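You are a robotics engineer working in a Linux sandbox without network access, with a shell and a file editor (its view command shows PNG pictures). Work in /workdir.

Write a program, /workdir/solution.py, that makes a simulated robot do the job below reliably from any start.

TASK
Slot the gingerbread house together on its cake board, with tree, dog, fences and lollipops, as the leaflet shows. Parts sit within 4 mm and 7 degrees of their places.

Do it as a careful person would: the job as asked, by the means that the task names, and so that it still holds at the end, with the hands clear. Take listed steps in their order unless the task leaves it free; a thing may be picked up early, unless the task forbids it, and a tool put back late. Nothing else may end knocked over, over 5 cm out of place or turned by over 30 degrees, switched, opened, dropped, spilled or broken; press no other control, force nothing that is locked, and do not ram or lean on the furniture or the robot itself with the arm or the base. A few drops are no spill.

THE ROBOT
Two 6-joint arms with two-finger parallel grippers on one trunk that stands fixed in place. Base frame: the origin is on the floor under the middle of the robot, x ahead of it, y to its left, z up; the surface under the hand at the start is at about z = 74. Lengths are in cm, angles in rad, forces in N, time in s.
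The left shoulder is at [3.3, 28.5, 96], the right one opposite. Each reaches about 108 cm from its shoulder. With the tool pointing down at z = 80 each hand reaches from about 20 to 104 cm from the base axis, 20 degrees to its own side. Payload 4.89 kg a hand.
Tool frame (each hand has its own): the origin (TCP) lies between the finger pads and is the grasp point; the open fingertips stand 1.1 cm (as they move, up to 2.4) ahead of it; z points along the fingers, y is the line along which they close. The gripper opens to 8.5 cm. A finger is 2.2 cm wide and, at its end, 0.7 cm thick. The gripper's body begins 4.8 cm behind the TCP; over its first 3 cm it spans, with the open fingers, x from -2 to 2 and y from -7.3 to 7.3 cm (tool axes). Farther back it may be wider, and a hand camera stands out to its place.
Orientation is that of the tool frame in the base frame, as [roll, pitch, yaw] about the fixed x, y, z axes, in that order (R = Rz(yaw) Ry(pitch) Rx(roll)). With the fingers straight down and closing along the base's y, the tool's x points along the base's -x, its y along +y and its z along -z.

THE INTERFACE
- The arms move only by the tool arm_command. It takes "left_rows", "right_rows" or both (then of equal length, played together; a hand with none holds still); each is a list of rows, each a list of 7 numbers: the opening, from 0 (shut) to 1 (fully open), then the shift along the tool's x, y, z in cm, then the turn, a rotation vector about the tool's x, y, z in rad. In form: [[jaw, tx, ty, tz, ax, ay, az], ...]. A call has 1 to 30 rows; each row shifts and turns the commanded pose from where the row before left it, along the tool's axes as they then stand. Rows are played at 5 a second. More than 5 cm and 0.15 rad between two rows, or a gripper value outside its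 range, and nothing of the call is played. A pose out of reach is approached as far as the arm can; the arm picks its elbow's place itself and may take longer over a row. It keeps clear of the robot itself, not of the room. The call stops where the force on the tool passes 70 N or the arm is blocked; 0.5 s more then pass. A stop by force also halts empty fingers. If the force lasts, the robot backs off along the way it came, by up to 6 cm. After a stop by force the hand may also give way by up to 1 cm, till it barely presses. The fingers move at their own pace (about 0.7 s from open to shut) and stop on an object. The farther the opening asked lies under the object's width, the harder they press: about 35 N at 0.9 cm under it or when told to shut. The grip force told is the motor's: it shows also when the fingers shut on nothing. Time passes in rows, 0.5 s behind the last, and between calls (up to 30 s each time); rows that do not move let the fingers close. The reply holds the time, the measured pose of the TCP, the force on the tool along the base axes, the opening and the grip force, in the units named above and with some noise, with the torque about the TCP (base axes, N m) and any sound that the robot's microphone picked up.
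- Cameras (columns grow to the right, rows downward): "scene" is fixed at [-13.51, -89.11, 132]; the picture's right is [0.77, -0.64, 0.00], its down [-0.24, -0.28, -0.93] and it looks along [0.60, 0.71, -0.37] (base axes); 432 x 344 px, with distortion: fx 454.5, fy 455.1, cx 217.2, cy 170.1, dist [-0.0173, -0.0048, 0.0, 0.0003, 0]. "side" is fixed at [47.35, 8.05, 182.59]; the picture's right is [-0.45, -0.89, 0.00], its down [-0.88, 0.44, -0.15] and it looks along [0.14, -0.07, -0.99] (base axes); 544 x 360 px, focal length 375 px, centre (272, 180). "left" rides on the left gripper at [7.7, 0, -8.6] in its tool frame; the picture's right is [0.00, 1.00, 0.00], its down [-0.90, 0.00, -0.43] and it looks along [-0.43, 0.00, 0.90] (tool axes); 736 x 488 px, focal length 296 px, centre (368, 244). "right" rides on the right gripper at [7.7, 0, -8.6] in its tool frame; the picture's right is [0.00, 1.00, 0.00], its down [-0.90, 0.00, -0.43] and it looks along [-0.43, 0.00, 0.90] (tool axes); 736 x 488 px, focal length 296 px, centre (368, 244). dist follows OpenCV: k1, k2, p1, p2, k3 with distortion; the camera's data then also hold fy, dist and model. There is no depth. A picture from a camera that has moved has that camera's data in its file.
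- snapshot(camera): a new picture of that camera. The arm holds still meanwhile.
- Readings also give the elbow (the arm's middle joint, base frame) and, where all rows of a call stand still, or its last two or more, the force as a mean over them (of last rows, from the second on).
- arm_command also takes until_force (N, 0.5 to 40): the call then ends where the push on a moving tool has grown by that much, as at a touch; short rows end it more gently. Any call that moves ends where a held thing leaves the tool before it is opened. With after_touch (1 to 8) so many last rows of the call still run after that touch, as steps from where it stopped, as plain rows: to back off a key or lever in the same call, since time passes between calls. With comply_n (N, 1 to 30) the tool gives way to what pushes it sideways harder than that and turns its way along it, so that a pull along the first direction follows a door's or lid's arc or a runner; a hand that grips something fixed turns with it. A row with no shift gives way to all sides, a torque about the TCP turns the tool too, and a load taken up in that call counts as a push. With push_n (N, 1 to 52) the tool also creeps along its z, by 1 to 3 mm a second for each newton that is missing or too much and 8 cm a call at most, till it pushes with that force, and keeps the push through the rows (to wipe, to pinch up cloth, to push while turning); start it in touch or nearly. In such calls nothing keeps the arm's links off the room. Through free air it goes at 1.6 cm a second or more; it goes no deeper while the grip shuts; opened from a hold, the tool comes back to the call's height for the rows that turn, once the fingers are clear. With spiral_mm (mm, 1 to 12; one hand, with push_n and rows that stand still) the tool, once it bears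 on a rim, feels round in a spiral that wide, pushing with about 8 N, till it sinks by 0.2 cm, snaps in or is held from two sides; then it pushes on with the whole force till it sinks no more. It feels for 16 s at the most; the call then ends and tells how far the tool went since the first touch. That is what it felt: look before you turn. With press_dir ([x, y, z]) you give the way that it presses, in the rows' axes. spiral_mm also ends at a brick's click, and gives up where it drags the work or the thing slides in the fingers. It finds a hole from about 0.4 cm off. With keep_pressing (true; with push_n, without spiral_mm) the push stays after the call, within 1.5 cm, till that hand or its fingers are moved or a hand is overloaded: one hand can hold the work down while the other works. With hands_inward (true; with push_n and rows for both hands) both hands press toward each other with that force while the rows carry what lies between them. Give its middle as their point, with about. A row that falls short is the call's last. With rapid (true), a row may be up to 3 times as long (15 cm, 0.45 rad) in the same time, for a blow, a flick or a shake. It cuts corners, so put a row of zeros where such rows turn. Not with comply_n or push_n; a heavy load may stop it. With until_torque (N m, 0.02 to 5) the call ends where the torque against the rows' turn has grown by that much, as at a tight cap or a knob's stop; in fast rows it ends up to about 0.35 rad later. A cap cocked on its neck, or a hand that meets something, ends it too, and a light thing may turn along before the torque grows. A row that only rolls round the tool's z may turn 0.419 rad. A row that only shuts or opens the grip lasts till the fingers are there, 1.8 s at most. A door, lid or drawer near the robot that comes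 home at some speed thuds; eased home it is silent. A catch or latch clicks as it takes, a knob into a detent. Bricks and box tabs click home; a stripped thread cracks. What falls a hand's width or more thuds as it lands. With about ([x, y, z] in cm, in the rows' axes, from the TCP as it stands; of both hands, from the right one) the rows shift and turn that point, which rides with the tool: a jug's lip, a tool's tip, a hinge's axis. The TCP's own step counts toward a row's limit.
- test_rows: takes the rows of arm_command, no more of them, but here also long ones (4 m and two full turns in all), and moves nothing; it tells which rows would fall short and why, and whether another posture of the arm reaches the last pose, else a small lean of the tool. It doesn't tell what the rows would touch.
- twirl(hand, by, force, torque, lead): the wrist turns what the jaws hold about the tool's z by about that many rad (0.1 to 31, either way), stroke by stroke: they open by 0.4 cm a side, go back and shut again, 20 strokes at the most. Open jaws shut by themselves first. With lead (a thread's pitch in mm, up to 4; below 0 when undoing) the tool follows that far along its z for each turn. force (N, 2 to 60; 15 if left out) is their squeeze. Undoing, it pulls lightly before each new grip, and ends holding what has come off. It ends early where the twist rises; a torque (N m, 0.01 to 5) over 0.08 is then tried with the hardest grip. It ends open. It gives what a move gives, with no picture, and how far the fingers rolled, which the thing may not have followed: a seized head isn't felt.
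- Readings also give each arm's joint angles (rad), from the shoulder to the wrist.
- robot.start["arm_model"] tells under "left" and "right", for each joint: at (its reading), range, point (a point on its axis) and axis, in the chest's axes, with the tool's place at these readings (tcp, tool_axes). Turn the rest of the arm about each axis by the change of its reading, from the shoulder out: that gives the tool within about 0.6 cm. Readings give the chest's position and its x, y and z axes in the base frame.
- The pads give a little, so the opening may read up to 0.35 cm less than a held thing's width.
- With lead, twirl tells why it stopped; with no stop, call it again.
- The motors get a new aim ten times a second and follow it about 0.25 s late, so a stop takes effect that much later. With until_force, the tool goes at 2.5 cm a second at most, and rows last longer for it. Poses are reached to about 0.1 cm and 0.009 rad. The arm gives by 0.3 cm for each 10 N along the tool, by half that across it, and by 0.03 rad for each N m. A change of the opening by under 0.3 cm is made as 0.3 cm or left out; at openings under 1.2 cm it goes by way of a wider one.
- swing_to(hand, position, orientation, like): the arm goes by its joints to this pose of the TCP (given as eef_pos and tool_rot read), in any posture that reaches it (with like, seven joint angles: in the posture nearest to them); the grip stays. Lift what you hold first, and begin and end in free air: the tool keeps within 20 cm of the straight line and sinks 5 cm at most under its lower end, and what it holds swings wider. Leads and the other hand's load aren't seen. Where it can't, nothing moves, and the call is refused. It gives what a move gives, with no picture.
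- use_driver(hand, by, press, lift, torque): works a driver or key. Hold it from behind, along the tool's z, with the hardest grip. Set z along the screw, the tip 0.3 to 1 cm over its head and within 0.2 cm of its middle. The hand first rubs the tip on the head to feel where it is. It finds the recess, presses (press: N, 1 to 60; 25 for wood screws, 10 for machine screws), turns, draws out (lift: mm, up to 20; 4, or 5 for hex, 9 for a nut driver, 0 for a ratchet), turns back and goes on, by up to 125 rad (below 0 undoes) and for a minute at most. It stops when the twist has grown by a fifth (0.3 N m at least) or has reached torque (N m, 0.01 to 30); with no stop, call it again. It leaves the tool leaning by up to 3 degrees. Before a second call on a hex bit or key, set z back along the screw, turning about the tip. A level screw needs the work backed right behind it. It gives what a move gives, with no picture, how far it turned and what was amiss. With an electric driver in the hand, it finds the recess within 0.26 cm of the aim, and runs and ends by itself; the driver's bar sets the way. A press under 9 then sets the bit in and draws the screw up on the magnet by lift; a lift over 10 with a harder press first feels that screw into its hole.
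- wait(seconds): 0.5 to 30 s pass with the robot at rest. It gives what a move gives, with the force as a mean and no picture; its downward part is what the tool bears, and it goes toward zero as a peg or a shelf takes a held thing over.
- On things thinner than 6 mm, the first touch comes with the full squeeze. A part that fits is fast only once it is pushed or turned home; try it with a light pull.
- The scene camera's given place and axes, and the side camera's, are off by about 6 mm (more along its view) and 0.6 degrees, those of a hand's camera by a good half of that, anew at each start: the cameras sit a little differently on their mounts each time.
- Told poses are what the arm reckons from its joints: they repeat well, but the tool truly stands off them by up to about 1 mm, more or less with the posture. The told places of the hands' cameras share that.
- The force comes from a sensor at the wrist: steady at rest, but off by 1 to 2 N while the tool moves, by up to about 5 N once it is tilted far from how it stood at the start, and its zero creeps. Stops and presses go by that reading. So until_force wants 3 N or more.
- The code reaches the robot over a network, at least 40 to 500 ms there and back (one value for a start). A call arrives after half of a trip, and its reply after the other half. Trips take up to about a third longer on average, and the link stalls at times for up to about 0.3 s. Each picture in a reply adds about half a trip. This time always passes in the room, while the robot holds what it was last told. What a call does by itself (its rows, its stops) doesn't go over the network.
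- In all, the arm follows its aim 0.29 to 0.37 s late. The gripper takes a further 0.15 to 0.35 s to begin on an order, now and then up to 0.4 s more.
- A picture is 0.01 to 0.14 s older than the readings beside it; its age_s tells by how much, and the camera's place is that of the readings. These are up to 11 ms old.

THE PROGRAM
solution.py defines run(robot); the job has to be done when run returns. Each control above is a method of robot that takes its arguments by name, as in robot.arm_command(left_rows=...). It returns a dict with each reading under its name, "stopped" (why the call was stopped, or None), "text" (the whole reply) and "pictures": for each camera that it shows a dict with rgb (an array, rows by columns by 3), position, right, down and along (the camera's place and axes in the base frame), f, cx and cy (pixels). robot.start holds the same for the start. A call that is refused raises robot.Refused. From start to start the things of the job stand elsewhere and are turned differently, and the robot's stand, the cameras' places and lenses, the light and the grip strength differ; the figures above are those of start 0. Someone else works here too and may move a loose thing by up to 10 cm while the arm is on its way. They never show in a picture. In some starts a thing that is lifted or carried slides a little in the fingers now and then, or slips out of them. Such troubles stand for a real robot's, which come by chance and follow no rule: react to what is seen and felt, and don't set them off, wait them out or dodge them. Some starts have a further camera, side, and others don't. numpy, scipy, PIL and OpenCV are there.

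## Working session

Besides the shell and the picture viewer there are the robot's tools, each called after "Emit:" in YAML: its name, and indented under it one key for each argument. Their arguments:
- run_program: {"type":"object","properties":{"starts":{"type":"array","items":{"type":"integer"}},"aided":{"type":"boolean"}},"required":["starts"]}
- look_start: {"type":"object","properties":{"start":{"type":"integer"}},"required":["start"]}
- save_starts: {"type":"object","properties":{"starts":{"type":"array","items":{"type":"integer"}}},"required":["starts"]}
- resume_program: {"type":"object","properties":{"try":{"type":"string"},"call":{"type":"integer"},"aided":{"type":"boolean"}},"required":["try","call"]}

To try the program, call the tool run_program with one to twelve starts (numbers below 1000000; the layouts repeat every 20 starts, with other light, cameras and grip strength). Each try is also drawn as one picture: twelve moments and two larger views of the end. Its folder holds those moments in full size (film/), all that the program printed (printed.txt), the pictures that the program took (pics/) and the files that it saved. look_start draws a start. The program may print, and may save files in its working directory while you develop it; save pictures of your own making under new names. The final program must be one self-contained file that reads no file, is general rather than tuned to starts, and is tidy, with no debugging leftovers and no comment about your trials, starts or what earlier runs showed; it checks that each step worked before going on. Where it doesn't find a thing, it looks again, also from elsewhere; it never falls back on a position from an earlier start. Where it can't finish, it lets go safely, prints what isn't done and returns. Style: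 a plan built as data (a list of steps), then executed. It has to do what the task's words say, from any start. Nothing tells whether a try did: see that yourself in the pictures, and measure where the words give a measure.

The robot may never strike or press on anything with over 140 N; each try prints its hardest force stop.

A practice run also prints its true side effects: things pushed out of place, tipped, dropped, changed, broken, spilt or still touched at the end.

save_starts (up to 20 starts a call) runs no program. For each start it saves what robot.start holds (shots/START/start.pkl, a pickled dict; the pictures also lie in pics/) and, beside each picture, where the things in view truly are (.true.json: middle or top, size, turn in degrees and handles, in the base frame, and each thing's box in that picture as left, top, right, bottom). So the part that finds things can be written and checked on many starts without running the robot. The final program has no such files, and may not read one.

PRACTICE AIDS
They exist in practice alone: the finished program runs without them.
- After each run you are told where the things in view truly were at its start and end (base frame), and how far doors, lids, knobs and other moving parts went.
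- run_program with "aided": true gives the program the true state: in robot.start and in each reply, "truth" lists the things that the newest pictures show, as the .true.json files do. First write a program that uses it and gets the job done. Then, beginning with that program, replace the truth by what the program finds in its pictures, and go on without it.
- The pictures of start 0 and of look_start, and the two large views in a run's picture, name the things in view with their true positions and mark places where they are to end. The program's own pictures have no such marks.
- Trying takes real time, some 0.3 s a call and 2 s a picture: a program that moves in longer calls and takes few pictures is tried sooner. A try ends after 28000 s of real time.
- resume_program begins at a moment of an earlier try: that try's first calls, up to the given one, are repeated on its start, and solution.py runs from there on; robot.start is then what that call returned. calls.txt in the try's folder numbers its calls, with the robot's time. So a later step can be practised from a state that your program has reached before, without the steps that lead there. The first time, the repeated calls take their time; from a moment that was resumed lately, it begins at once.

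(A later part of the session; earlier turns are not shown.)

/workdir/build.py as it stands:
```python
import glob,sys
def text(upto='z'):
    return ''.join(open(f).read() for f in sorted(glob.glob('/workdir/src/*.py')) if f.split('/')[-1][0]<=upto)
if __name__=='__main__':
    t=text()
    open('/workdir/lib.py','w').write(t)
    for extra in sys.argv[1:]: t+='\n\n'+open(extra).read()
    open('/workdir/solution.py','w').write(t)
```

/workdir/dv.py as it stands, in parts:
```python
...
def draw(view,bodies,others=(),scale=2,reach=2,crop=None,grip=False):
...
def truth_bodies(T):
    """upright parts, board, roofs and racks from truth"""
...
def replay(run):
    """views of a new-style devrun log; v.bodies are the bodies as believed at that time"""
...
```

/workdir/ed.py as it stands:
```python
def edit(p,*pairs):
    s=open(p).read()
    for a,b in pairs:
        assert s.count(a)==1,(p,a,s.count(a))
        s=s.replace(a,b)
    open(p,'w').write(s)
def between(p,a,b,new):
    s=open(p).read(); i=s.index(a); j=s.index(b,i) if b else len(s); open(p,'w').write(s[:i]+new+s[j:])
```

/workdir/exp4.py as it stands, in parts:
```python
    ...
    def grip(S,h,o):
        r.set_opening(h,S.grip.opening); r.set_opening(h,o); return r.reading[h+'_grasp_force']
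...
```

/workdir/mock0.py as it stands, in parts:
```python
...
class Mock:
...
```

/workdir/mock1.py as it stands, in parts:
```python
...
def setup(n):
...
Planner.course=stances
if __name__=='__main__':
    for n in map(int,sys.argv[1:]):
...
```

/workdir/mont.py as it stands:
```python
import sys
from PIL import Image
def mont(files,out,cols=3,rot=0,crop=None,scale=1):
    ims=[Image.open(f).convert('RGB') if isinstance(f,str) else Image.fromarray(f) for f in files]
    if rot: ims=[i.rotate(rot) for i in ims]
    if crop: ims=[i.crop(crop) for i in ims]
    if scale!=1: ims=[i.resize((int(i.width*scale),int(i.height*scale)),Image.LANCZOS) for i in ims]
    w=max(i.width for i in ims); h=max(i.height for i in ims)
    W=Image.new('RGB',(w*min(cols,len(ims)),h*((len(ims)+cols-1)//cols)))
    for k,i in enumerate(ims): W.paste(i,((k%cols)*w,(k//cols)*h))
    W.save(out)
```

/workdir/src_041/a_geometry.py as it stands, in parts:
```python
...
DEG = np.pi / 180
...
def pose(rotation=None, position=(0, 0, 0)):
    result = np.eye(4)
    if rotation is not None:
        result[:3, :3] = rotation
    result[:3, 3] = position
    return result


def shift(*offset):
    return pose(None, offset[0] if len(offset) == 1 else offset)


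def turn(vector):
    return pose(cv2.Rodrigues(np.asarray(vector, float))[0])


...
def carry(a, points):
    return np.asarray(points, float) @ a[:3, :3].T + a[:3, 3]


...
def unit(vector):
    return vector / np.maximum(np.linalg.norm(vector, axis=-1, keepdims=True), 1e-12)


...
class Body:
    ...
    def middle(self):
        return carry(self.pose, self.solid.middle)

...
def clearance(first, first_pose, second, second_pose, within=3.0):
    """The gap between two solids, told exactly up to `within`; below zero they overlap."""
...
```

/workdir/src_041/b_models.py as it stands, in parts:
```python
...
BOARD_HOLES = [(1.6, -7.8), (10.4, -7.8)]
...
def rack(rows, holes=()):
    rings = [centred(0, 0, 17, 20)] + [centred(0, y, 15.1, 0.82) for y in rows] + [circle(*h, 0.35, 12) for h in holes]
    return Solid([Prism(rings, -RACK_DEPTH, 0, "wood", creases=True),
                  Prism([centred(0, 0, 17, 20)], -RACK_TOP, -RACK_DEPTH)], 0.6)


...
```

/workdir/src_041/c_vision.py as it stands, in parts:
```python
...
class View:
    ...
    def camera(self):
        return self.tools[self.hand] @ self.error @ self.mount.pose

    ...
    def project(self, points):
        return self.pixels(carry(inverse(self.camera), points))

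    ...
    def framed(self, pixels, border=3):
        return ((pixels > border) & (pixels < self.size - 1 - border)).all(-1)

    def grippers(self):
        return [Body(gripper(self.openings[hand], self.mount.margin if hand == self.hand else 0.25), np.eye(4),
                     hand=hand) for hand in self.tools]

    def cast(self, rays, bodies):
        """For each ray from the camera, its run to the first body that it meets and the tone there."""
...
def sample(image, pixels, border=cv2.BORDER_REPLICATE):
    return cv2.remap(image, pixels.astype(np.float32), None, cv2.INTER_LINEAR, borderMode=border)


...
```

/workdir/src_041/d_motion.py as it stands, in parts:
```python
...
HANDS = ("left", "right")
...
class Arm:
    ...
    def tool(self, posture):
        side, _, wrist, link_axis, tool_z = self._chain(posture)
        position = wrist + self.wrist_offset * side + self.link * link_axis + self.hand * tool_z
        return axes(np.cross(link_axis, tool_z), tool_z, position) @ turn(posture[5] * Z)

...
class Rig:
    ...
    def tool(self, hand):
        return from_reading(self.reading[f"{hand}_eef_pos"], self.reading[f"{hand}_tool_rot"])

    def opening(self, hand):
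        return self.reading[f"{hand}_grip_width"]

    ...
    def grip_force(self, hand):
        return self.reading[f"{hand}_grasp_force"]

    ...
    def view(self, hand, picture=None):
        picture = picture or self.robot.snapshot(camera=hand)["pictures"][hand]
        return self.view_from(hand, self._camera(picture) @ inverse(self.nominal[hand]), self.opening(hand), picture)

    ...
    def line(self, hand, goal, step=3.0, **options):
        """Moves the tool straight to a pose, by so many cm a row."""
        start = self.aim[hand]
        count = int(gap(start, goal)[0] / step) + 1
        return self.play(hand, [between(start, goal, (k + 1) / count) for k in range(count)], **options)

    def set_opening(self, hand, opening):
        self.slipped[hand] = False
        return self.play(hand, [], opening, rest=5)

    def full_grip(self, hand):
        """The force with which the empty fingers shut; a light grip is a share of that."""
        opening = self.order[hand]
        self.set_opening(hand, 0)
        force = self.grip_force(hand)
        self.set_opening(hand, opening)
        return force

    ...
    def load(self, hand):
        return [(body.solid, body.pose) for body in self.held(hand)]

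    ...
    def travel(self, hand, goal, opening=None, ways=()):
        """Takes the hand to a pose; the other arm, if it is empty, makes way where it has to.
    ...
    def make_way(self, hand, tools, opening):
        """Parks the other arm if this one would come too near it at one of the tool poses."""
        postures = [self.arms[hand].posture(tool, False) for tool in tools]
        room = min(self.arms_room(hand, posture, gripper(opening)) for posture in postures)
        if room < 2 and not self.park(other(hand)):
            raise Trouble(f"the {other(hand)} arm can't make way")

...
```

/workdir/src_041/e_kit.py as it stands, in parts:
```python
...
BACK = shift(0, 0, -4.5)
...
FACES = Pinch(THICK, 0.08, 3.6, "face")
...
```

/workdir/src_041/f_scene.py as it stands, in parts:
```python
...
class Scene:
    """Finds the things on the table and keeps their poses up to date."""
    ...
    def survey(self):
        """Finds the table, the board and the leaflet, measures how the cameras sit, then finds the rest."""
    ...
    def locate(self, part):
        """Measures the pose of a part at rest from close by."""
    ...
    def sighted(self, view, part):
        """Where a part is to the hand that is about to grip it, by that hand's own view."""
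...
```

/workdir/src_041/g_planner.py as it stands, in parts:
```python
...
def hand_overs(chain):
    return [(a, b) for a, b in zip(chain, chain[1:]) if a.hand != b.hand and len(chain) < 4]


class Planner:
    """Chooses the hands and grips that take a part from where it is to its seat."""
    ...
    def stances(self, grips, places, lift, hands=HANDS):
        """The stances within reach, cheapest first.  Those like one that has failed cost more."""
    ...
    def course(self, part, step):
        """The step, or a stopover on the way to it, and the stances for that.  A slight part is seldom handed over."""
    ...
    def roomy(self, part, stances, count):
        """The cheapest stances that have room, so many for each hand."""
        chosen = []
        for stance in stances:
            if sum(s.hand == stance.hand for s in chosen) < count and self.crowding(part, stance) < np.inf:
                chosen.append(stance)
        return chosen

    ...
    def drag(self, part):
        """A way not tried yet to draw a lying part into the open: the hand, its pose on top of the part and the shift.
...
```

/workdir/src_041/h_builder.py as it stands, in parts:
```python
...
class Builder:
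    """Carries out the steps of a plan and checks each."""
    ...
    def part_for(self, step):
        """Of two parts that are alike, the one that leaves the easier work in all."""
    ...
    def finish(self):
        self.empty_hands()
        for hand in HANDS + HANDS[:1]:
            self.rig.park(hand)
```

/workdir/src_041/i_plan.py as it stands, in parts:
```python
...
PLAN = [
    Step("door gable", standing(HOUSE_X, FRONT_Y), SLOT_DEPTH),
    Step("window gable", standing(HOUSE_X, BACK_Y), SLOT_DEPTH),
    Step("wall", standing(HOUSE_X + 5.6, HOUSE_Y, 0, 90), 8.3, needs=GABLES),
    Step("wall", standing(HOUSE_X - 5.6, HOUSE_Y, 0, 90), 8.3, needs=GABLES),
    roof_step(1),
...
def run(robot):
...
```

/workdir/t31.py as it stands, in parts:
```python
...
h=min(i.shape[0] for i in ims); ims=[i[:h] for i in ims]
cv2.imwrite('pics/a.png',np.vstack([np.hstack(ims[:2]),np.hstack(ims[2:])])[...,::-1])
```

```bash
cd /workdir && cat > exp14.py <<'E'
def _run(robot):
    b=Builder(robot,PLAN); rig,sc=b.rig,b.scene
    b.strength={h:rig.full_grip(h) for h in HANDS}; print(b.strength); sc.survey(); R=np.random.default_rng(1)
    for step in [PLAN[k] for k in (0,2,7,8,9,10)]:
        part=[p for p in sc.parts if p.name==step.part][0]; sc.locate(part)
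        sts=b.planner.roomy(part,b.planner.stances([g for g in part.kind.grips if g.pinch is FACES],[part.pose],3*Z),1)
        st=min(sts,key=lambda s:s.cost+s.crowding); h=st.hand
        rig.make_way(h,[st.tool],st.opening); rig.travel(h,st.tool@BACK,st.opening)
        goal=sc.sighted(rig.view(h),part)@st.grip.tool@shift(0,0,-0.2); rig.line(h,goal,0.5,rest=4); out={}
        for k in range(30):
            pre=(None,0.66,0.70)[k%3]
            rig.line(h,goal@shift(0,R.normal()*0.06,0)@turn(R.normal(size=3)*(0.5,0,0.5)*DEG),0.2,rest=3); s=''
            for o in filter(None,(pre,0.62)):
                rig.set_opening(h,o); s+=f"{rig.opening(h):.2f}/{rig.grip_force(h):.0f}"[1:]+'!'*(rig.grip_force(h)>10)+'>'; rig.set_opening(h,st.opening)
            out.setdefault(pre,[]).append(s[:-1])
        for pre,v in out.items(): print(part.name[:6],pre,' '.join(v))
        rig.line(h,goal@BACK,0.8)
    b.finish()
E
python3 build.py devrun.py exp14.py
```

```text
(no output)
```

Emit:
run_program:
  starts: [40,5]
  aided: true

```text
start 40: the program ran to its end; ended at 1911 s after 907 calls; force stops 0; side effects: none; picture: runs/042_start40/film.png
truly, at the start (base frame, cm): cake board middle [63.7, 10.2, 75.3], turned 9.0 degrees; window gable middle [82.9, 36.2, 81.1], turned -101.0 degrees; door gable middle [78.0, 37.1, 81.1], turned -101.0 degrees; gingerbread wall middle [68.2, 39.0, 78.0], turned -101.0 degrees; gingerbread wall middle [73.1, 38.1, 78.0], turned -101.0 degrees; roof panel middle [50.4, 34.9, 75.3], turned -167.0 degrees; roof panel middle [51.8, -26.2, 75.3], turned 152.0 degrees; peppermint stick middle [69.6, -31.0, 74.7], turned -101.0 degrees; forked tree half middle [74.5, -16.6, 78.7], turned -90.0 degrees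; pointed tree half middle [74.5, -24.4, 79.2], turned -90.0 degrees; gingerbread dog middle [70.5, -20.3, 77.8], turned -90.0 degrees; gingerbread fence middle [66.5, -16.6, 76.7], turned -90.0 degrees; gingerbread fence middle [66.5, -24.4, 76.7], turned -90.0 degrees; red lollipop middle [86.7, -20.6, 74.5], turned 9.0 degrees; yellow lollipop middle [73.9, -8.4, 75.0], turned 42.0 degrees; biscuit rack middle [75.5, 37.6, 75.0], turned -101.0 degrees
truly, at the end (base frame, cm): cake board middle [63.7, 10.2, 75.3], turned 9.0 degrees; window gable middle [83.0, 36.2, 81.1], turned -101.0 degrees; door gable middle [78.1, 37.1, 81.1], turned -101.0 degrees; gingerbread wall middle [68.3, 39.0, 78.0], turned -101.0 degrees; gingerbread wall middle [73.3, 38.1, 78.0], turned -101.0 degrees; roof panel middle [50.4, 34.9, 75.3], turned -167.0 degrees; roof panel middle [51.8, -26.2, 75.3], turned 152.0 degrees; peppermint stick middle [69.6, -31.0, 74.7], turned -101.0 degrees; forked tree half middle [74.5, -16.7, 78.7], turned -91.0 degrees; pointed tree half middle [74.4, -24.4, 79.2], turned -91.0 degrees; gingerbread dog middle [70.4, -20.5, 77.8], turned -91.0 degrees; gingerbread fence middle [66.5, -16.6, 76.8], turned -91.0 degrees; gingerbread fence middle [66.3, -24.3, 76.7], turned -91.0 degrees; red lollipop middle [86.7, -20.6, 74.5], turned 9.0 degrees; yellow lollipop middle [73.9, -8.4, 75.0], turned 42.0 degrees
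{'left': 33.9, 'right': 34.2}
door g None .69/5 .69/6 .69/5 .69/4 .69/4 .69/5 .69/5 .69/5 .69/4 .69/4
door g 0.66 .72/0>.72/1 .72/0>.72/0 .72/0>.72/1 .75/0>.72/0 .72/0>.72/2 .72/0>.72/1 .75/0>.72/1 .72/0>.69/0 .75/0>.72/0 .72/0>.72/1
door g 0.7 .69/3>.69/4 .69/3>.69/4 .69/3>.72/4 .69/3>.69/4 .69/2>.69/4 .69/2>.69/4 .69/3>.69/4 .69/4>.72/5 .69/2>.69/3 .69/3>.69/5
wall None .69/2 .69/5 .69/4 .69/0 .69/0 .69/0 .63/1 .60/3 .60/0 .60/1
wall 0.66 .69/4>.69/4 .72/0>.72/0 .75/0>.57/30! .75/0>.69/0 .75/0>.72/0 .60/0>.63/0 .69/0>.60/1 .60/0>.63/0 .63/0>.69/0 .63/0>.69/0
wall 0.7 .75/1>.69/5 .72/4>.72/4 .60/1>.63/0 .60/1>.63/0 .60/0>.63/0 .69/0>.60/2 .63/0>.69/0 .69/0>.60/2 .75/0>.60/3 .75/0>.63/3
forked None .69/3 .69/3 .69/4 .69/5 .69/5 .69/5 .69/5 .69/5 .69/5 .69/4
forked 0.66 .75/0>.69/5 .75/0>.72/0 .72/0>.69/2 .72/0>.69/1 .72/0>.72/1 .72/0>.69/2 .72/0>.72/1 .72/0>.69/1 .75/1>.72/1 .72/0>.69/0
forked 0.7 .72/0>.72/1 .69/2>.69/3 .69/3>.69/5 .69/3>.69/5 .69/3>.69/4 .69/3>.69/4 .69/3>.69/5 .69/3>.69/4 .69/2>.69/3 .69/3>.69/4
pointe None .63/5 .69/4 .69/2 .72/0 .63/4 .63/2 .69/2 .69/0 .51/30! .63/0
pointe 0.66 .69/0>.69/2 .72/0>.69/2 .72/0>.69/1 .69/2>.69/4 .72/0>.69/2 .72/0>.69/2 .75/0>.72/0 .69/2>.63/5 .60/0>.60/0 .69/0>.60/0
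pointe 0.7 .72/0>.69/2 .72/0>.72/1 .75/0>.63/3 .72/0>.69/2 .72/0>.69/0 .75/0>.72/0 .69/1>.69/4 .69/0>.69/2 .60/0>.60/0 .60/0>.63/0
dog None .69/5 .69/5 .69/3 .69/0 .69/0 .72/0 .72/0 .63/5 .63/4 .69/3
dog 0.66 .75/1>.63/30! .69/0>.69/2 .72/0>.69/1 .69/3>.72/0 .69/2>.72/0 .69/2>.63/5 .69/2>.63/4 .69/0>.69/3 .69/0>.69/2 .72/0>.69/2
dog 0.7 .81/0>.69/3 .75/1>.63/30! .75/1>.63/4 .69/2>.63/4 .69/1>.63/5 .69/0>.69/3 .69/0>.69/2 .72/0>.69/1 .72/0>.69/1 .72/0>.69/0
fence None .69/2 .72/0 .69/4 .69/5 .69/2 .72/0 .69/4 .72/0 .69/4 .48/28!
fence 0.66 .72/0>.69/0 .69/2>.69/4 .72/1>.69/0 .72/0>.69/2 .75/0>.72/0 .69/2>.69/4 .72/0>.69/1 .69/1>.69/3 .72/0>.69/1 .60/1>.63/0
fence 0.7 .69/2>.69/5 .72/0>.69/2 .81/0>.69/3 .75/0>.72/0 .69/2>.69/4 .72/1>.69/2 .75/0>.69/4 .72/0>.69/2 .75/0>.69/4 .63/0>.51/2

start 5: the program ran to its end; ended at 1995 s after 912 calls; force stops 0; side effects: none; picture: runs/042_start5/film.png
truly, at the start (base frame, cm): cake board middle [63.6, 2.4, 75.3], turned 176.0 degrees; window gable middle [77.7, 27.3, 81.1], turned -91.0 degrees; door gable middle [72.7, 27.4, 81.1], turned -91.0 degrees; gingerbread wall middle [62.7, 27.5, 78.0], turned -91.0 degrees; gingerbread wall middle [67.7, 27.4, 78.0], turned -91.0 degrees; roof panel middle [47.8, 26.7, 75.3], turned -58.0 degrees; roof panel middle [44.6, -32.8, 75.3], turned -156.0 degrees; peppermint stick middle [79.6, -21.8, 74.7], turned -5.0 degrees; forked tree half middle [69.5, -21.6, 78.7], turned -90.0 degrees; pointed tree half middle [69.5, -29.4, 79.2], turned -90.0 degrees; gingerbread dog middle [65.5, -25.3, 77.8], turned -90.0 degrees; gingerbread fence middle [61.5, -21.6, 76.7], turned -90.0 degrees; gingerbread fence middle [61.5, -29.4, 76.7], turned -90.0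 degrees; red lollipop middle [44.6, -16.0, 74.5], turned 9.0 degrees; yellow lollipop middle [54.2, -29.5, 74.5], turned -14.0 degrees; biscuit rack middle [70.2, 27.4, 75.0], turned -91.0 degrees
truly, at the end (base frame, cm): cake board middle [63.6, 2.4, 75.3], turned 176.0 degrees; window gable middle [77.7, 27.4, 81.1], turned -90.0 degrees; door gable middle [72.7, 27.4, 81.1], turned -91.0 degrees; gingerbread wall middle [62.7, 27.4, 78.0], turned -90.0 degrees; gingerbread wall middle [67.7, 27.5, 78.0], turned -90.0 degrees; roof panel middle [47.8, 26.7, 75.3], turned -58.0 degrees; roof panel middle [44.6, -32.8, 75.3], turned -156.0 degrees; peppermint stick middle [79.6, -21.8, 74.7], turned -5.0 degrees; forked tree half middle [69.8, -21.5, 78.7], turned -90.0 degrees; pointed tree half middle [69.4, -29.4, 79.2], turned -91.0 degrees; gingerbread dog middle [65.4, -25.4, 77.8], turned -89.0 degrees; gingerbread fence middle [61.4, -21.5, 76.8], turned -90.0 degrees; gingerbread fence middle [61.4, -29.4, 76.7], turned -90.0 degrees; red lollipop middle [44.6, -16.0, 74.5], turned 9.0 degrees; yellow lollipop middle [54.1, -29.5, 74.5], turned -12.0 degrees
{'left': 34.8, 'right': 34.4}
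door g None .67/2 .67/5 .67/6 .67/5 .67/5 .67/5 .67/5 .67/5 .67/5 .67/5
door g 0.66 .76/0>.67/6 .73/0>.67/1 .73/0>.67/1 .73/0>.67/1 .73/0>.67/2 .73/0>.67/0 .73/0>.67/1 .73/0>.67/2 .73/0>.67/1 .73/0>.67/1
door g 0.7 .73/0>.67/2 .67/4>.67/5 .81/0>.67/3 .81/0>.67/4 .81/0>.67/4 .81/0>.67/4 .81/0>.67/4 .76/0>.67/5 .76/0>.67/4 .76/0>.67/4
wall None .67/4 .67/5 .67/5 .67/5 .67/5 .67/5 .67/6 .67/5 .67/5 .67/6
wall 0.66 .76/0>.73/2 .73/0>.73/2 .73/0>.67/2 .73/0>.67/1 .73/0>.67/2 .73/0>.67/2 .73/0>.67/1 .73/0>.67/2 .73/0>.67/1 .73/0>.67/2
wall 0.7 .67/2>.67/4 .81/0>.67/4 .67/4>.67/5 .81/0>.67/3 .67/3>.67/5 .67/3>.67/5 .67/4>.67/5 .81/0>.67/4 .67/3>.67/4 .81/0>.67/3
forked None .67/2 .67/2 .67/3 .59/1 .59/0 .59/0 .59/3 .59/1 .59/0 .59/0
forked 0.66 .67/4>.67/5 .67/4>.67/5 .76/0>.67/5 .64/0>.67/0 .59/0>.64/0 .64/0>.67/0 .59/0>.59/0 .59/0>.64/0 .59/0>.64/0 .64/0>.64/0
forked 0.7 .73/1>.73/2 .73/0>.73/1 .56/28!>.59/0 .76/0>.59/2 .67/0>.59/0 .73/0>.67/0 .64/0>.67/0 .64/0>.59/3 .67/0>.59/2 .73/0>.64/0
pointe None .56/30! .64/0 .59/2 .59/0 .59/3 .59/0 .59/0 .59/3 .59/1 .59/2
pointe 0.66 .59/0>.59/0 .73/0>.59/0 .59/0>.64/0 .64/0>.64/0 .59/0>.59/0 .59/0>.64/0 .59/0>.59/0 .59/0>.59/0 .59/1>.59/0 .59/0>.59/0
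pointe 0.7 .59/0>.59/0 .64/0>.67/0 .64/0>.59/3 .73/0>.64/0 .64/0>.67/0 .67/0>.59/1 .64/0>.64/0 .64/0>.67/0 .64/0>.67/0 .64/0>.67/0
dog None .67/2 .67/3 .67/5 .67/0 .59/2 .59/1 .59/2 .59/2 .59/3 .59/0
dog 0.66 .67/4>.67/5 .76/0>.73/0 .76/1>.56/32! .59/1>.59/0 .59/1>.59/0 .59/0>.59/0 .59/0>.59/0 .59/1>.59/0 .59/0>.59/0 .64/0>.67/0
dog 0.7 .73/1>.73/1 .67/2>.67/3 .59/1>.64/0 .64/0>.67/0 .64/0>.67/0 .64/0>.67/0 .64/0>.64/0 .64/0>.67/0 .64/0>.73/0 .81/0>.59/0
fence None .67/2 .53/31! .64/0 .59/0 .59/0 .59/0 .64/0 .59/0 .59/0 .59/0
fence 0.66 .73/0>.67/1 .59/0>.59/0 .67/0>.59/0 .64/0>.67/0 .59/0>.64/0 .59/0>.59/0 .67/0>.59/1 .59/0>.59/0 .59/0>.59/0 .59/0>.64/0
fence 0.7 .81/0>.67/3 .59/0>.59/0 .81/0>.59/0 .76/0>.56/2 .67/0>.56/2 .59/0>.59/0 .81/0>.59/0 .64/0>.67/0 .64/0>.67/0 .67/0>.59/1
```

```bash
cd /workdir && cat mock0.py && python3 - <<'E'
import pickle,numpy as np
from dv import *
LF=pickle.load(open('leaflets.pkl','rb'))
for n in range(20):
    T=pickle.load(open(f'shots/{n}/start.pkl','rb')); 
    from mock0 import Mock
    T=Mock(n).start['truth']; B=truth_bodies(T)
    def f(P): return f"({P[0,3]:.0f},{P[1,3]:.0f},{np.degrees(np.arctan2(P[1,0],P[0,0])):.0f})"
    g=lambda nm:' '.join(f"({t['centre'][0]:.0f},{t['centre'][1]:.0f},{t['centre'][2]:.1f})" for t in T if t['name']==nm)
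    print(n,'B',f(B['cake board'].pose),'H',f(B['house rack'].pose),'G',f(B['garden rack'].pose),'L',f(LF[n]),'roof',g('roof panel'),'st',g('peppermint stick'),'lol',g('red lollipop'),g('yellow lollipop'))
E
```

```text
import pickle,glob,json,copy,sys
from lib import *
def truth_of(s):
    T={}
    for f in sorted(glob.glob(f'/workdir/shots/{s}/pics/*.true.json')):
        j=json.load(open(f))
        for t in (j if isinstance(j,list) else j['things']): T.setdefault((t['name'],tuple(t['centre'])),t)
    return list(T.values())
def rpy(R): return [np.arctan2(R[2,1],R[2,2]),-np.arcsin(np.clip(R[2,0],-1,1)),np.arctan2(R[1,0],R[0,0])]
class Mock:
    class Refused(Exception): pass
    def __init__(s,n):
        s.start=pickle.load(open(f'/workdir/shots/{n}/start.pkl','rb')); s.start['truth']=truth_of(n)
        s.r={k:v for k,v in s.start.items() if k not in('pictures','arm_model')}
        s.T={h:from_reading(s.r[h+'_eef_pos'],s.r[h+'_tool_rot']) for h in HANDS}
        s.M={h:inverse(s.T[h])@Rig._camera(s.start['pictures'][h]) for h in HANDS}; s.calls=0; s.pics=0
    def reading(s,stopped=None):
        for h in HANDS: s.r[h+'_eef_pos']=list(s.T[h][:3,3]); s.r[h+'_tool_rot']=rpy(s.T[h])
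        s.r['stopped']=stopped; return dict(s.r)
    def arm_command(s,left_rows=(),right_rows=(),**o):
        s.calls+=1
        for h,rows in(('left',left_rows),('right',right_rows)):
            assert len(rows)<=30
            for w in rows:
                assert 0<=w[0]<=1 and np.linalg.norm(w[1:4])<=5 and np.linalg.norm(w[4:])<=.15
                s.T[h]=s.T[h]@from_step(np.array(w[1:])); s.r[h+'_grip_width']=w[0]*8.5; s.r['time']+=.2
        return s.reading()
    def snapshot(s,camera):
        s.pics+=1; p=dict(s.start['pictures'][camera]); C=s.T[camera]@s.M[camera]
        p.update(position=C[:3,3],right=C[:3,0],down=C[:3,1],along=C[:3,2]); return {'pictures':{camera:p}}
0 B (64,10,9) H (76,38,-101) G (70,-20,-90) L (93,9,0) roof (50,35,75.3) (52,-26,75.3) st (70,-31,74.7) lol (87,-21,74.5) (74,-8,75.0)
1 B (64,2,-84) H (68,31,-99) G (72,-28,-82) L (88,3,3) roof (47,36,75.3) (43,-26,75.3) st (64,-29,76.6) lol (53,-37,74.5) (80,-9,74.5)
2 B (69,14,177) H (75,39,-82) G (70,-20,-90) L (91,14,-6) roof (53,44,75.3) (50,-25,75.3) st (69,-6,74.7) lol (63,-37,74.5) (79,-34,74.5)
3 B (62,4,-93) H (71,35,-94) G (72,-25,-92) L (93,1,1) roof (51,34,75.3) (52,-34,75.3) st (70,-38,74.7) lol (83,3,74.5) (86,-9,74.5)
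4 B (63,2,170) H (76,33,-114) G (79,-27,-82) L (93,5,0) roof (53,28,75.3) (54,-21,75.3) st (58,-36,74.7) lol (65,-19,74.5) (86,-8,74.5)
5 B (64,2,176) H (70,27,-91) G (66,-26,-90) L (85,7,-3) roof (48,27,75.3) (45,-33,75.3) st (80,-22,74.7) lol (45,-16,74.5) (54,-30,74.5)
6 B (71,10,173) H (81,38,-92) G (74,-23,-92) L (94,17,4) roof (64,40,75.3) (54,-18,75.3) st (91,-19,74.7) lol (70,-9,74.5) (87,-8,74.5)
7 B (76,7,-89) H (82,39,-74) G (76,-20,-90) L (98,8,1) roof (59,40,75.3) (56,-18,75.3) st (63,-30,74.7) lol (92,-30,74.5) (94,-18,74.5)
8 B (66,1,18) H (67,31,-115) G (62,-34,-89) L (87,-7,1) roof (47,30,75.3) (43,-23,75.3) st (74,-35,76.3) lol (46,-34,74.5) (78,-24,74.5)
9 B (59,-0,-89) H (68,27,-90) G (68,-29,-101) L (89,-0,0) roof (46,39,75.3) (47,-37,75.3) st (40,-5,74.7) lol (49,-25,74.5) (76,-15,74.5)
10 B (69,3,91) H (84,35,-106) G (80,-25,-83) L (102,10,8) roof (63,38,75.3) (62,-25,75.3) st (98,-32,74.7) lol (100,-17,74.5) (87,-9,74.5)
11 B (67,-0,-5) H (79,26,-95) G (69,-26,-85) L (92,-2,-0) roof (57,34,75.3) (51,-26,75.3) st (88,-33,74.7) lol (87,-22,74.5) (74,-46,74.5)
12 B (79,-10,4) H (86,23,-87) G (81,-35,-88) L (99,-6,1) roof (65,18,75.3) (62,-32,75.3) st (77,-46,74.7) lol (92,-35,74.5) (98,-36,74.5)
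13 B (58,14,-5) H (72,44,-107) G (67,-13,-89) L (86,10,-4) roof (50,41,75.3) (46,-19,75.3) st (61,-23,76.2) lol (73,-29,74.5) (55,-31,74.5)
14 B (70,7,-6) H (76,36,-75) G (73,-29,-83) L (95,5,10) roof (55,34,75.3) (54,-22,75.3) st (88,-36,74.7) lol (90,-25,74.5) (62,-37,74.5)
15 B (66,4,-88) H (69,36,-105) G (75,-28,-89) L (89,-7,-1) roof (51,31,75.3) (50,-25,75.3) st (67,-28,76.6) lol (60,-17,74.5) (59,-33,74.5)
16 B (75,2,-89) H (87,34,-96) G (87,-28,-64) L (103,6,-2) roof (66,31,75.3) (64,-32,75.3) st (62,-18,74.7) lol (97,-2,74.5) (96,-11,74.5)
17 B (70,3,-90) H (81,35,-74) G (76,-26,-90) L (96,-8,-0) roof (59,30,75.3) (55,-21,75.3) st (72,-39,74.7) lol (89,-25,74.5) (98,-36,74.5)
18 B (59,12,6) H (66,38,-100) G (66,-20,-90) L (86,10,3) roof (48,35,75.3) (46,-21,75.3) st (76,-8,74.7) lol (65,-35,74.5) (48,-9,74.5)
19 B (70,8,-161) H (78,38,-122) G (76,-20,-90) L (97,14,7) roof (57,39,75.3) (58,-30,75.3) st (89,-28,74.7) lol (90,-18,74.5) (77,-35,74.5)
```

```bash
cd /workdir && cat > mock2.py <<'E'
"""random layouts, planner only"""
import sys,time,io,contextlib as cl
from mock1 import *
def layout(seed,s):
    R=np.random.default_rng(seed); U=R.uniform
    def flat(x,y,z,yaw): return shift(x,y,z)@turn(yaw*DEG*Z)
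    while True:
        ox,oy=U(59,78),U(-8,13)
        s.board.pose=flat(ox+U(-4,4),oy+U(-4,4),76.6,R.choice([0,90,180,-90])+U(-22,22))
        s.racks[1].pose=flat(ox+U(3,14),oy+U(25,34),76,U(-123,-70))
        s.racks[0].pose=flat(ox+U(-2,11),oy-U(25,35),76,U(-112,-64))
        s.leaflet.pose=flat(ox+U(21,31),oy+U(-8,7),74,U(-8,10))
        B=[s.board,s.leaflet]+s.racks
        if all(clearance(a.solid,a.pose,b.solid,b.pose)>0.8 for a,b in itertools.combinations(B,2)): break
    s.rig.bodies=B
    for p in s.parts:
        if p.rack: p.pose=p.rack.pose@p.slot; B.append(p)
    k=0
    for p in s.parts:
        while not p.rack:
            if 'roof' in p.name:
                r=s.racks[1-k].pose[:2,3]; P=flat(r[0]-U(16,25),r[1]+U(-9,10),74,U(0,360))
            else:
                x,y=s.racks[0].pose[0,3]+U(-26,23),s.racks[0].pose[1,3]+U(-20,27)
                P=flat(x,y,74.7,U(0,360)) if 'stick' in p.name else flat(x,y,74.5,U(0,360))@turn(np.pi/2*X)@shift(0,0,-3.7)
            if P[0,3]>40 and carry(P,p.solid.skin)[:,0].min()>38 and all(clearance(p.solid,P,b.solid,b.pose)>0.1 for b in B):
                p.pose=P; B.append(p); k+='roof' in p.name; break
    s.table=cv2.convexHull(np.float32([(38,-62),(38,62),(125,62),(125,-62)]))
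Planner.course=old
_look=Scene.looks_at
def looks(s,body,count,*a,**k):
    v=_look(s,body,count,*a,**k)
    if len(v)<min(count,2): print(f'FEW VIEWS {body.name} {len(v)}/{count} hand={body.hand}')
    return v
Scene.looks_at=looks
def go(n):
    robot=setup(n%20); Scene.survey=lambda s:layout(n,s); return robot
if __name__=='__main__':
    for n in range(int(sys.argv[1]),int(sys.argv[2])):
        t=time.time(); robot=go(n); lib.ATTEMPTS=8; lib.ROUNDS=2; o=io.StringIO()
        with cl.redirect_stdout(o):
            try: run(robot)
            except Exception as e: import traceback; print('CRASH',traceback.format_exc())
        lines=[f"{k} x{len(list(g))}" for k,g in itertools.groupby(o.getvalue().strip().split('\n'))]
        print(n,f'calls {robot.calls} cpu {time.time()-t:.0f} |',' | '.join(lines).replace('The gingerbread house is finished. x1','ok').replace(' x1',''),flush=True)
E
python3 build.py; (OMP_NUM_THREADS=1 OPENBLAS_NUM_THREADS=1 nohup python3 mock2.py 100 130 > m2a.txt 2>&1 &) ; (OMP_NUM_THREADS=1 OPENBLAS_NUM_THREADS=1 nohup python3 mock2.py 130 160 > m2b.txt 2>&1 &); sleep 560; cat m2a.txt m2b.txt | cut -c1-400
```

```text
100 calls 529 cpu 142 | ok
101 calls 504 cpu 160 | forked tree half: no grip had room to take the forked tree half to its seat x8 | dog: no grip had room to take the dog to its seat x8 | forked tree half: no grip had room to take the forked tree half to its seat x8 | dog: no grip had room to take the dog to its seat x8 | Not done: forked tree half, pointed tree half, dog
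102 calls 502 cpu 88 | FEW VIEWS roof panel 1/2 hand=left | ok
103 calls 503 cpu 89 | FEW VIEWS wall 0/1 hand=left | FEW VIEWS red lollipop 0/3 hand=right | FEW VIEWS red lollipop 1/2 hand=right | ok
130 calls 516 cpu 124 | FEW VIEWS roof panel 1/2 hand=right | ok
131 calls 542 cpu 108 | FEW VIEWS forked tree half 1/2 hand=right | ok
132 calls 516 cpu 122 | ok
133 calls 355 cpu 117 | window gable: no grip had room to take the window gable to its seat x8 | FEW VIEWS forked tree half 0/1 hand=right | window gable: no grip had room to take the window gable to its seat x8 | Not done: window gable, wall, wall, roof panel, roof panel, peppermint stick
```

```bash
cd /workdir && cat > top.py <<'E'
from mock2 import *
COL={'biscuit':(40,90,160),'fir':(40,140,40),'white':(230,230,230),'wood':(120,190,220),'red':(0,0,255),'yellow':(0,220,255),'mint':(200,150,255),None:(160,160,160)}
def top(bodies,label='',S=4):
    im=np.full((130*S,95*S,3),60,np.uint8)
    for b in bodies:
        if b.hand: continue
        for pr in b.solid.prisms[:2]:
            pts=np.array([np.r_[v,h] for v in pr.rings[0] for h in (pr.low,pr.high)])@pr.basis.T; q=carry(b.pose,pts)
            cv2.fillConvexPoly(im,cv2.convexHull(np.int32(np.c_[q[:,0]-33,65-q[:,1]]*S)),COL.get(pr.tone,(200,200,200))) if pr.tone or b.name=='leaflet' else 0
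    for x in range(40,130,20): cv2.putText(im,str(x),((x-33)*S-8,130*S-4),0,.4,(255,255,255))
    cv2.putText(im,label,(4,16),0,.55,(255,255,255)); return im
def built(n,upto=0):
    robot=go(n); b=Builder(robot,PLAN); b.scene.survey(); b.strength=dict.fromkeys(HANDS,30)
    for st in PLAN[:upto]:
        p=[p for p in b.scene.parts if p.name==st.part and not p.step][0]; p.pose=b.scene.board.pose@st.seat; p.step=st; p.packed=False
    return b
if __name__=='__main__':
    cv2.imwrite('pics/a.png',np.hstack([top(built(int(a.split(':')[0]),int(a.split(':')[1])).rig.bodies,a) for a in sys.argv[1:]]))
E
rm -f pics/a.png; python3 top.py 101:7 133:1 103:12; sleep 300; cat m2a.txt m2b.txt | cut -c1-300 | sed 's/no grip had room to take the [a-z ]* to its seat/NOROOM/g'
```

```text
100 calls 529 cpu 142 | ok
101 calls 504 cpu 160 | forked tree half: NOROOM x8 | dog: NOROOM x8 | forked tree half: NOROOM x8 | dog: NOROOM x8 | Not 
102 calls 502 cpu 88 | FEW VIEWS roof panel 1/2 hand=left | ok
103 calls 503 cpu 89 | FEW VIEWS wall 0/1 hand=left | FEW VIEWS red lollipop 0/3 hand=right | FEW VIEWS red lollipop 1/2 hand=right | ok
104 calls 525 cpu 121 | FEW VIEWS pointed tree half 0/2 hand=right | ok
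105 calls 583 cpu 161 | FEW VIEWS window gable 0/2 hand=left | FEW VIEWS roof panel 0/1 hand=left | FEW VIEWS peppermint stick 1/2 hand=right | ok
106 calls 507 cpu 93 | ok
130 calls 516 cpu 124 | FEW VIEWS roof panel 1/2 hand=right | ok
131 calls 542 cpu 108 | FEW VIEWS forked tree half 1/2 hand=right | ok
132 calls 516 cpu 122 | ok
133 calls 355 cpu 117 | window gable: NOROOM x8 | FEW VIEWS forked tree half 0/1 hand=right | window gable: NOROOM x8 | Not done: window gable, wall, wall, roof panel, roof panel, peppermint stick
134 calls 530 cpu 106 | ok
135 calls 498 cpu 84 | ok
136 calls 516 cpu 89 | FEW VIEWS roof panel 1/2 hand=left | FEW VIEWS fence 0/1 hand=right | ok
137 calls 502 cpu 114 | FEW VIEWS red lollipop 1/3 hand=right | FEW VIEWS yellow lollipop 1/3 hand=right | ok
```

View /workdir/pics/a.png

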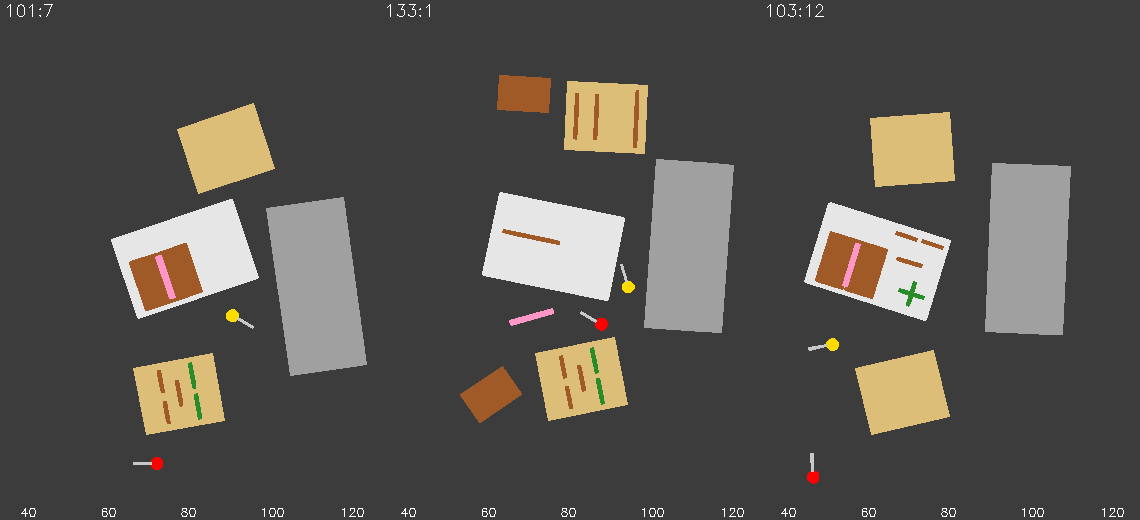

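```bash
cd /workdir && pkill -f mock2.py; python3 - <<'E'
from ed import *
edit('mock2.py',
("ox,oy=U(59,78),U(-8,13)","ox,oy=U(58,77),U(-7,13)"),
("ox+U(-4,4),oy+U(-4,4)","ox+U(-6,5),oy+U(-4,4)"),
("ox+U(3,14),oy+U(25,34)","ox+U(3,12),oy+U(25,33)"),
("ox+U(-2,11),oy-U(25,35)","ox+U(1,10),oy-U(25,35)"),
("ox+U(21,31),oy+U(-8,7)","ox+U(22,30),oy+U(-8,7)"))
E
cat > feas.py <<'E'
from top import *
def feas(n,log=False):
    b=built(n); out=[]
    for st in PLAN:
        p=b.part_for(st); note=''
        for k in range(5):
            g,c=b.planner.course(p,st)
            if c is None:
                d=b.planner.drag(p)
                if not d: break
                p.pose=shift(d[2])@p.pose; p.packed=False; note+='d'; continue
            if g is st: break
            p.pose=c[-1].place; note+='s'; c=None
        if c is None: out.append(f"FAIL {st.part}{p.middle[:2].round()}->{(b.scene.board.pose@st.seat)[:2,3].round()}{note}")
        elif note or hand_overs(c): out.append(f"{st.part[:6]}:{note}{'h'*len(hand_overs(c))}")
        p.pose=b.scene.board.pose@st.seat; p.step=st; p.packed=False
    B=b.scene.board.pose
    return f"B({B[0,3]:.0f},{B[1,3]:.0f},{np.degrees(np.arctan2(B[1,0],B[0,0])):.0f}) "+' '.join(out)
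if __name__=='__main__':
    for n in (range(*map(int,sys.argv[1].split('-'))) if '-' in sys.argv[1] else map(int,sys.argv[1:])):
        t=time.time(); print(n,feas(n),f'{time.time()-t:.0f}s',flush=True)
E
export OMP_NUM_THREADS=1 OPENBLAS_NUM_THREADS=1; (nohup python3 feas.py 200-300 > fa.txt 2>&1 &) ; (nohup python3 feas.py 300-400 > fb.txt 2>&1 &); sleep 570; cat fa.txt fb.txt | wc -l; grep -h FAIL fa.txt fb.txt | cut -c1-300
```

```text
35
201 B(76,4,-89) FAIL peppermint stick[107. -44.]->[79. -1.] FAIL red lollipop[ 98. -22.]->[68.  3.] 54s
206 B(79,-1,-107) FAIL peppermint stick[104. -38.]->[80. -7.] FAIL red lollipop[ 91. -11.]->[71.  0.] 42s
210 B(70,8,3) FAIL red lollipop[99.  1.]->[72. -0.] 30s
307 B(71,10,73) red lo:s FAIL yellow lollipop[82. 17.]->[82. 17.]s 54s
308 B(74,4,71) red lo:s FAIL yellow lollipop[85. 11.]->[85. 11.]s 34s
316 B(82,-6,13) FAIL wall[81. 27.]->[92. -0.] 35s
```

```bash
cd /workdir && pkill -f "feas.py 300"; cat fa.txt fb.txt | cut -c1-120 | grep -v FAIL | awk '{$2="";print}' | tr '\n' ';'; rm -f pics/a.png; python3 top.py 201:12 210:12 307:13 316:2
```

```text
200  16s;202  29s;203  30s;204  35s;205  red lo:dddd 106s;207  20s;208  26s;209  16s;211  12s;212  13s;213  21s;214  red lo:s yellow:s 56s;215  48s;216  35s;300  22s;301  29s;302  27s;303  29s;304  15s;305  red lo:d 53s;306  yellow:s 43s;309  13s;310  13s;311  17s;312  16s;313  13s;314  16s;315  20s;317  61s;318  pointe:h 55s;
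```

View /workdir/pics/a.png

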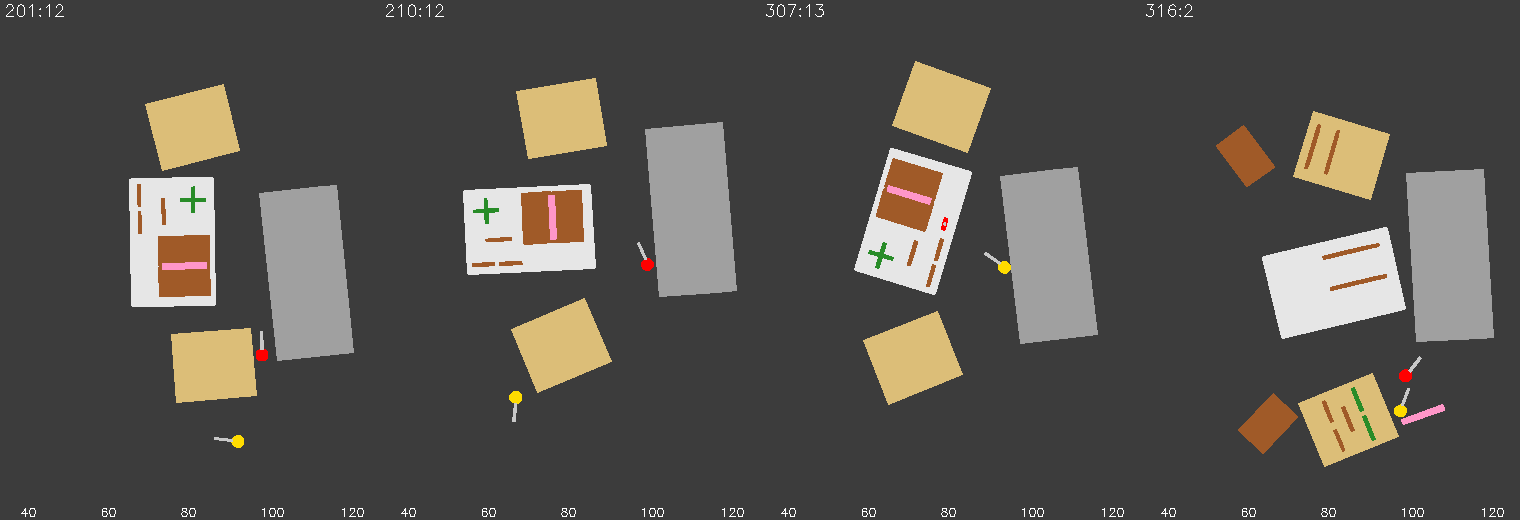

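```bash
cd /workdir && pkill -f feas.py; python3 - <<'E'
from ed import *
edit('mock2.py',("if P[0,3]>40 and","if np.hypot(*carry(P,p.solid.middle)[:2])<106 and P[0,3]>40 and"))
E
cat > t51.py <<'E'
from feas import *
import cProfile,pstats
cProfile.run('print(feas(215))','prof'); pstats.Stats('prof').sort_stats('cumtime').print_stats(16)
E
export OMP_NUM_THREADS=1 OPENBLAS_NUM_THREADS=1; python3 t51.py | cut -c1-130 | grep -v "^$" | tail -22
python3 - <<'E'
from dv import *
V,M=replay('041_start49'); ims=[]
for k,v in enumerate(V):
    b=[b for b in v.bodies if b.name=='garden rack']
    if not b or k<95: continue
    P=carry(b[0].pose,[(-4,8,0),(4,8,0),(0,8,0)]); px=v.project(P)
    if v.framed(px,50).all() and np.linalg.norm(v.camera[:3,3]-P[2])<20 and len(ims)<4:
        c=px[2]; c=np.clip(c,100,v.size-100); ims.append(draw(v,b,v.bodies,scale=2,crop=(c[0]-100,c[1]-100,c[0]+100,c[1]+100)))
mont(ims,'pics/a.png',4); print(len(ims))
E
```

```text
B(67,15,-173) 
Wed Dec 30 09:48:50 2026    prof
         59230809 function calls (59021542 primitive calls) in 64.858 seconds
   Ordered by: cumulative time
   List reduced from 343 to 16 due to restriction <16>
   ncalls  tottime  percall  cumtime  percall filename:lineno(function)
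        1    0.000    0.000   64.876   64.876 {built-in method builtins.exec}
        1    0.000    0.000   64.876   64.876 <string>:1(<module>)
        1    0.000    0.000   64.875   64.875 /workdir/feas.py:2(feas)
       26    0.046    0.002   64.733    2.490 /workdir/lib.py:1930(chain)
       14    0.001    0.000   59.144    4.225 /workdir/lib.py:1919(course)
     4245    0.163    0.000   48.786    0.011 /workdir/lib.py:1875(crowding)
       28    0.016    0.001   44.158    1.577 /workdir/lib.py:1967(cheapest)
   364449    1.451    0.000   40.744    0.000 /workdir/lib.py:279(clearance)
    21207    0.447    0.000   39.587    0.002 /workdir/lib.py:1013(hand_room)
    89626    0.505    0.000   30.596    0.000 /workdir/lib.py:254(distance)
   765030   12.951    0.000   29.127    0.000 /workdir/lib.py:167(distance)
     6886    0.250    0.000   15.420    0.002 /workdir/lib.py:1862(stances)
   100352    3.721    0.000   15.357    0.000 /workdir/lib.py:833(posture)
    32278    0.113    0.000   14.962    0.000 /workdir/lib.py:854(strain)
3
```

View /workdir/pics/a.png

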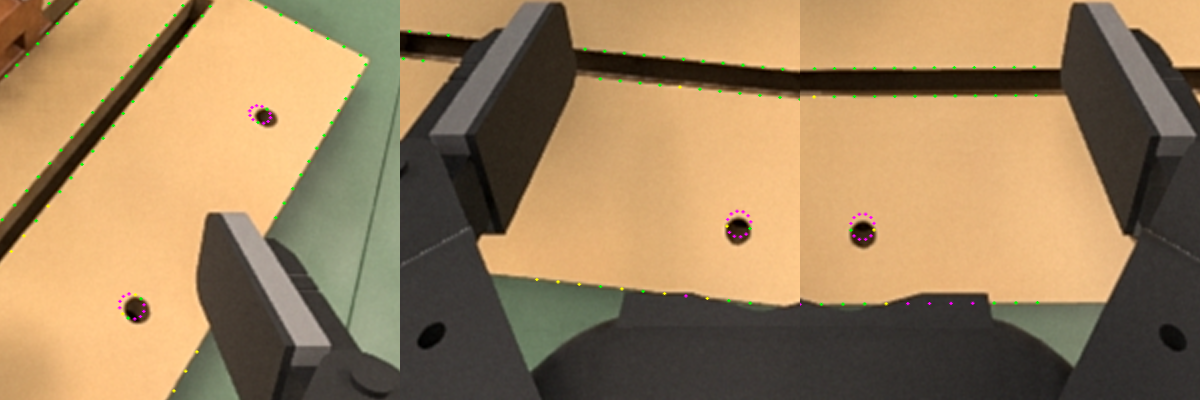

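```bash
cd /workdir && cat > t52.py <<'E'
from dv import *
res={}
for run in ('041_start49','041_start57','041_start63'):
    V,M=replay(run)
    for k,v in enumerate(V):
        for name,holes in (('garden rack',[(-4,8.2),(4,8.2)]),('cake board',BOARD_HOLES)):
            b=[b for b in v.bodies if b.name==name]
            if not b or k<60 or k>150: continue
            for h in holes:
                P=carry(b[0].pose,(*h,0)); e=v.camera[:3,3]-P
                if np.linalg.norm(e)>24 or unit(e)[2]<0.6 or not v.framed(v.project(P),30): continue
                g=np.stack(np.meshgrid(np.linspace(-.7,.7,57),np.linspace(-.7,.7,57),[0]),-1)[:,:,0]
                pts=carry(b[0].pose,g+(*h,0)); run_,_=v.cast(pts[::14,::14].reshape(-1,3)-v.camera[:3,3],v.bodies+v.grippers())
                if run_.min()<0.98: continue
                L=sample(v.light,v.project(pts)).sum(2); hi=np.median(np.r_[L[0],L[-1]]); w=(L<0.6*hi)
                if w[0].any() or w[-1].any() or w[:,0].any() or w[:,-1].any() or w.sum()<200: continue
                res.setdefault((name,h),[]).append([*(g[w].mean(0)[:2]+h),np.sqrt(w.sum()/np.pi)*0.025])
    del V
for k,r in res.items(): print(k,len(r),np.median(r,0).round(3),np.std(r,0).round(3))
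E
python3 t52.py
```

```text
('cake board', (10.4, -7.8)) 15 [10.409 -7.789  0.35 ] [0.041 0.054 0.002]
('cake board', (1.6, -7.8)) 27 [ 1.616 -7.791  0.352] [0.045 0.038 0.004]
('garden rack', (-4, 8.2)) 23 [-3.998  8.189  0.381] [0.035 0.025 0.005]
('garden rack', (4, 8.2)) 25 [4.006 8.191 0.381] [0.031 0.028 0.004]
```

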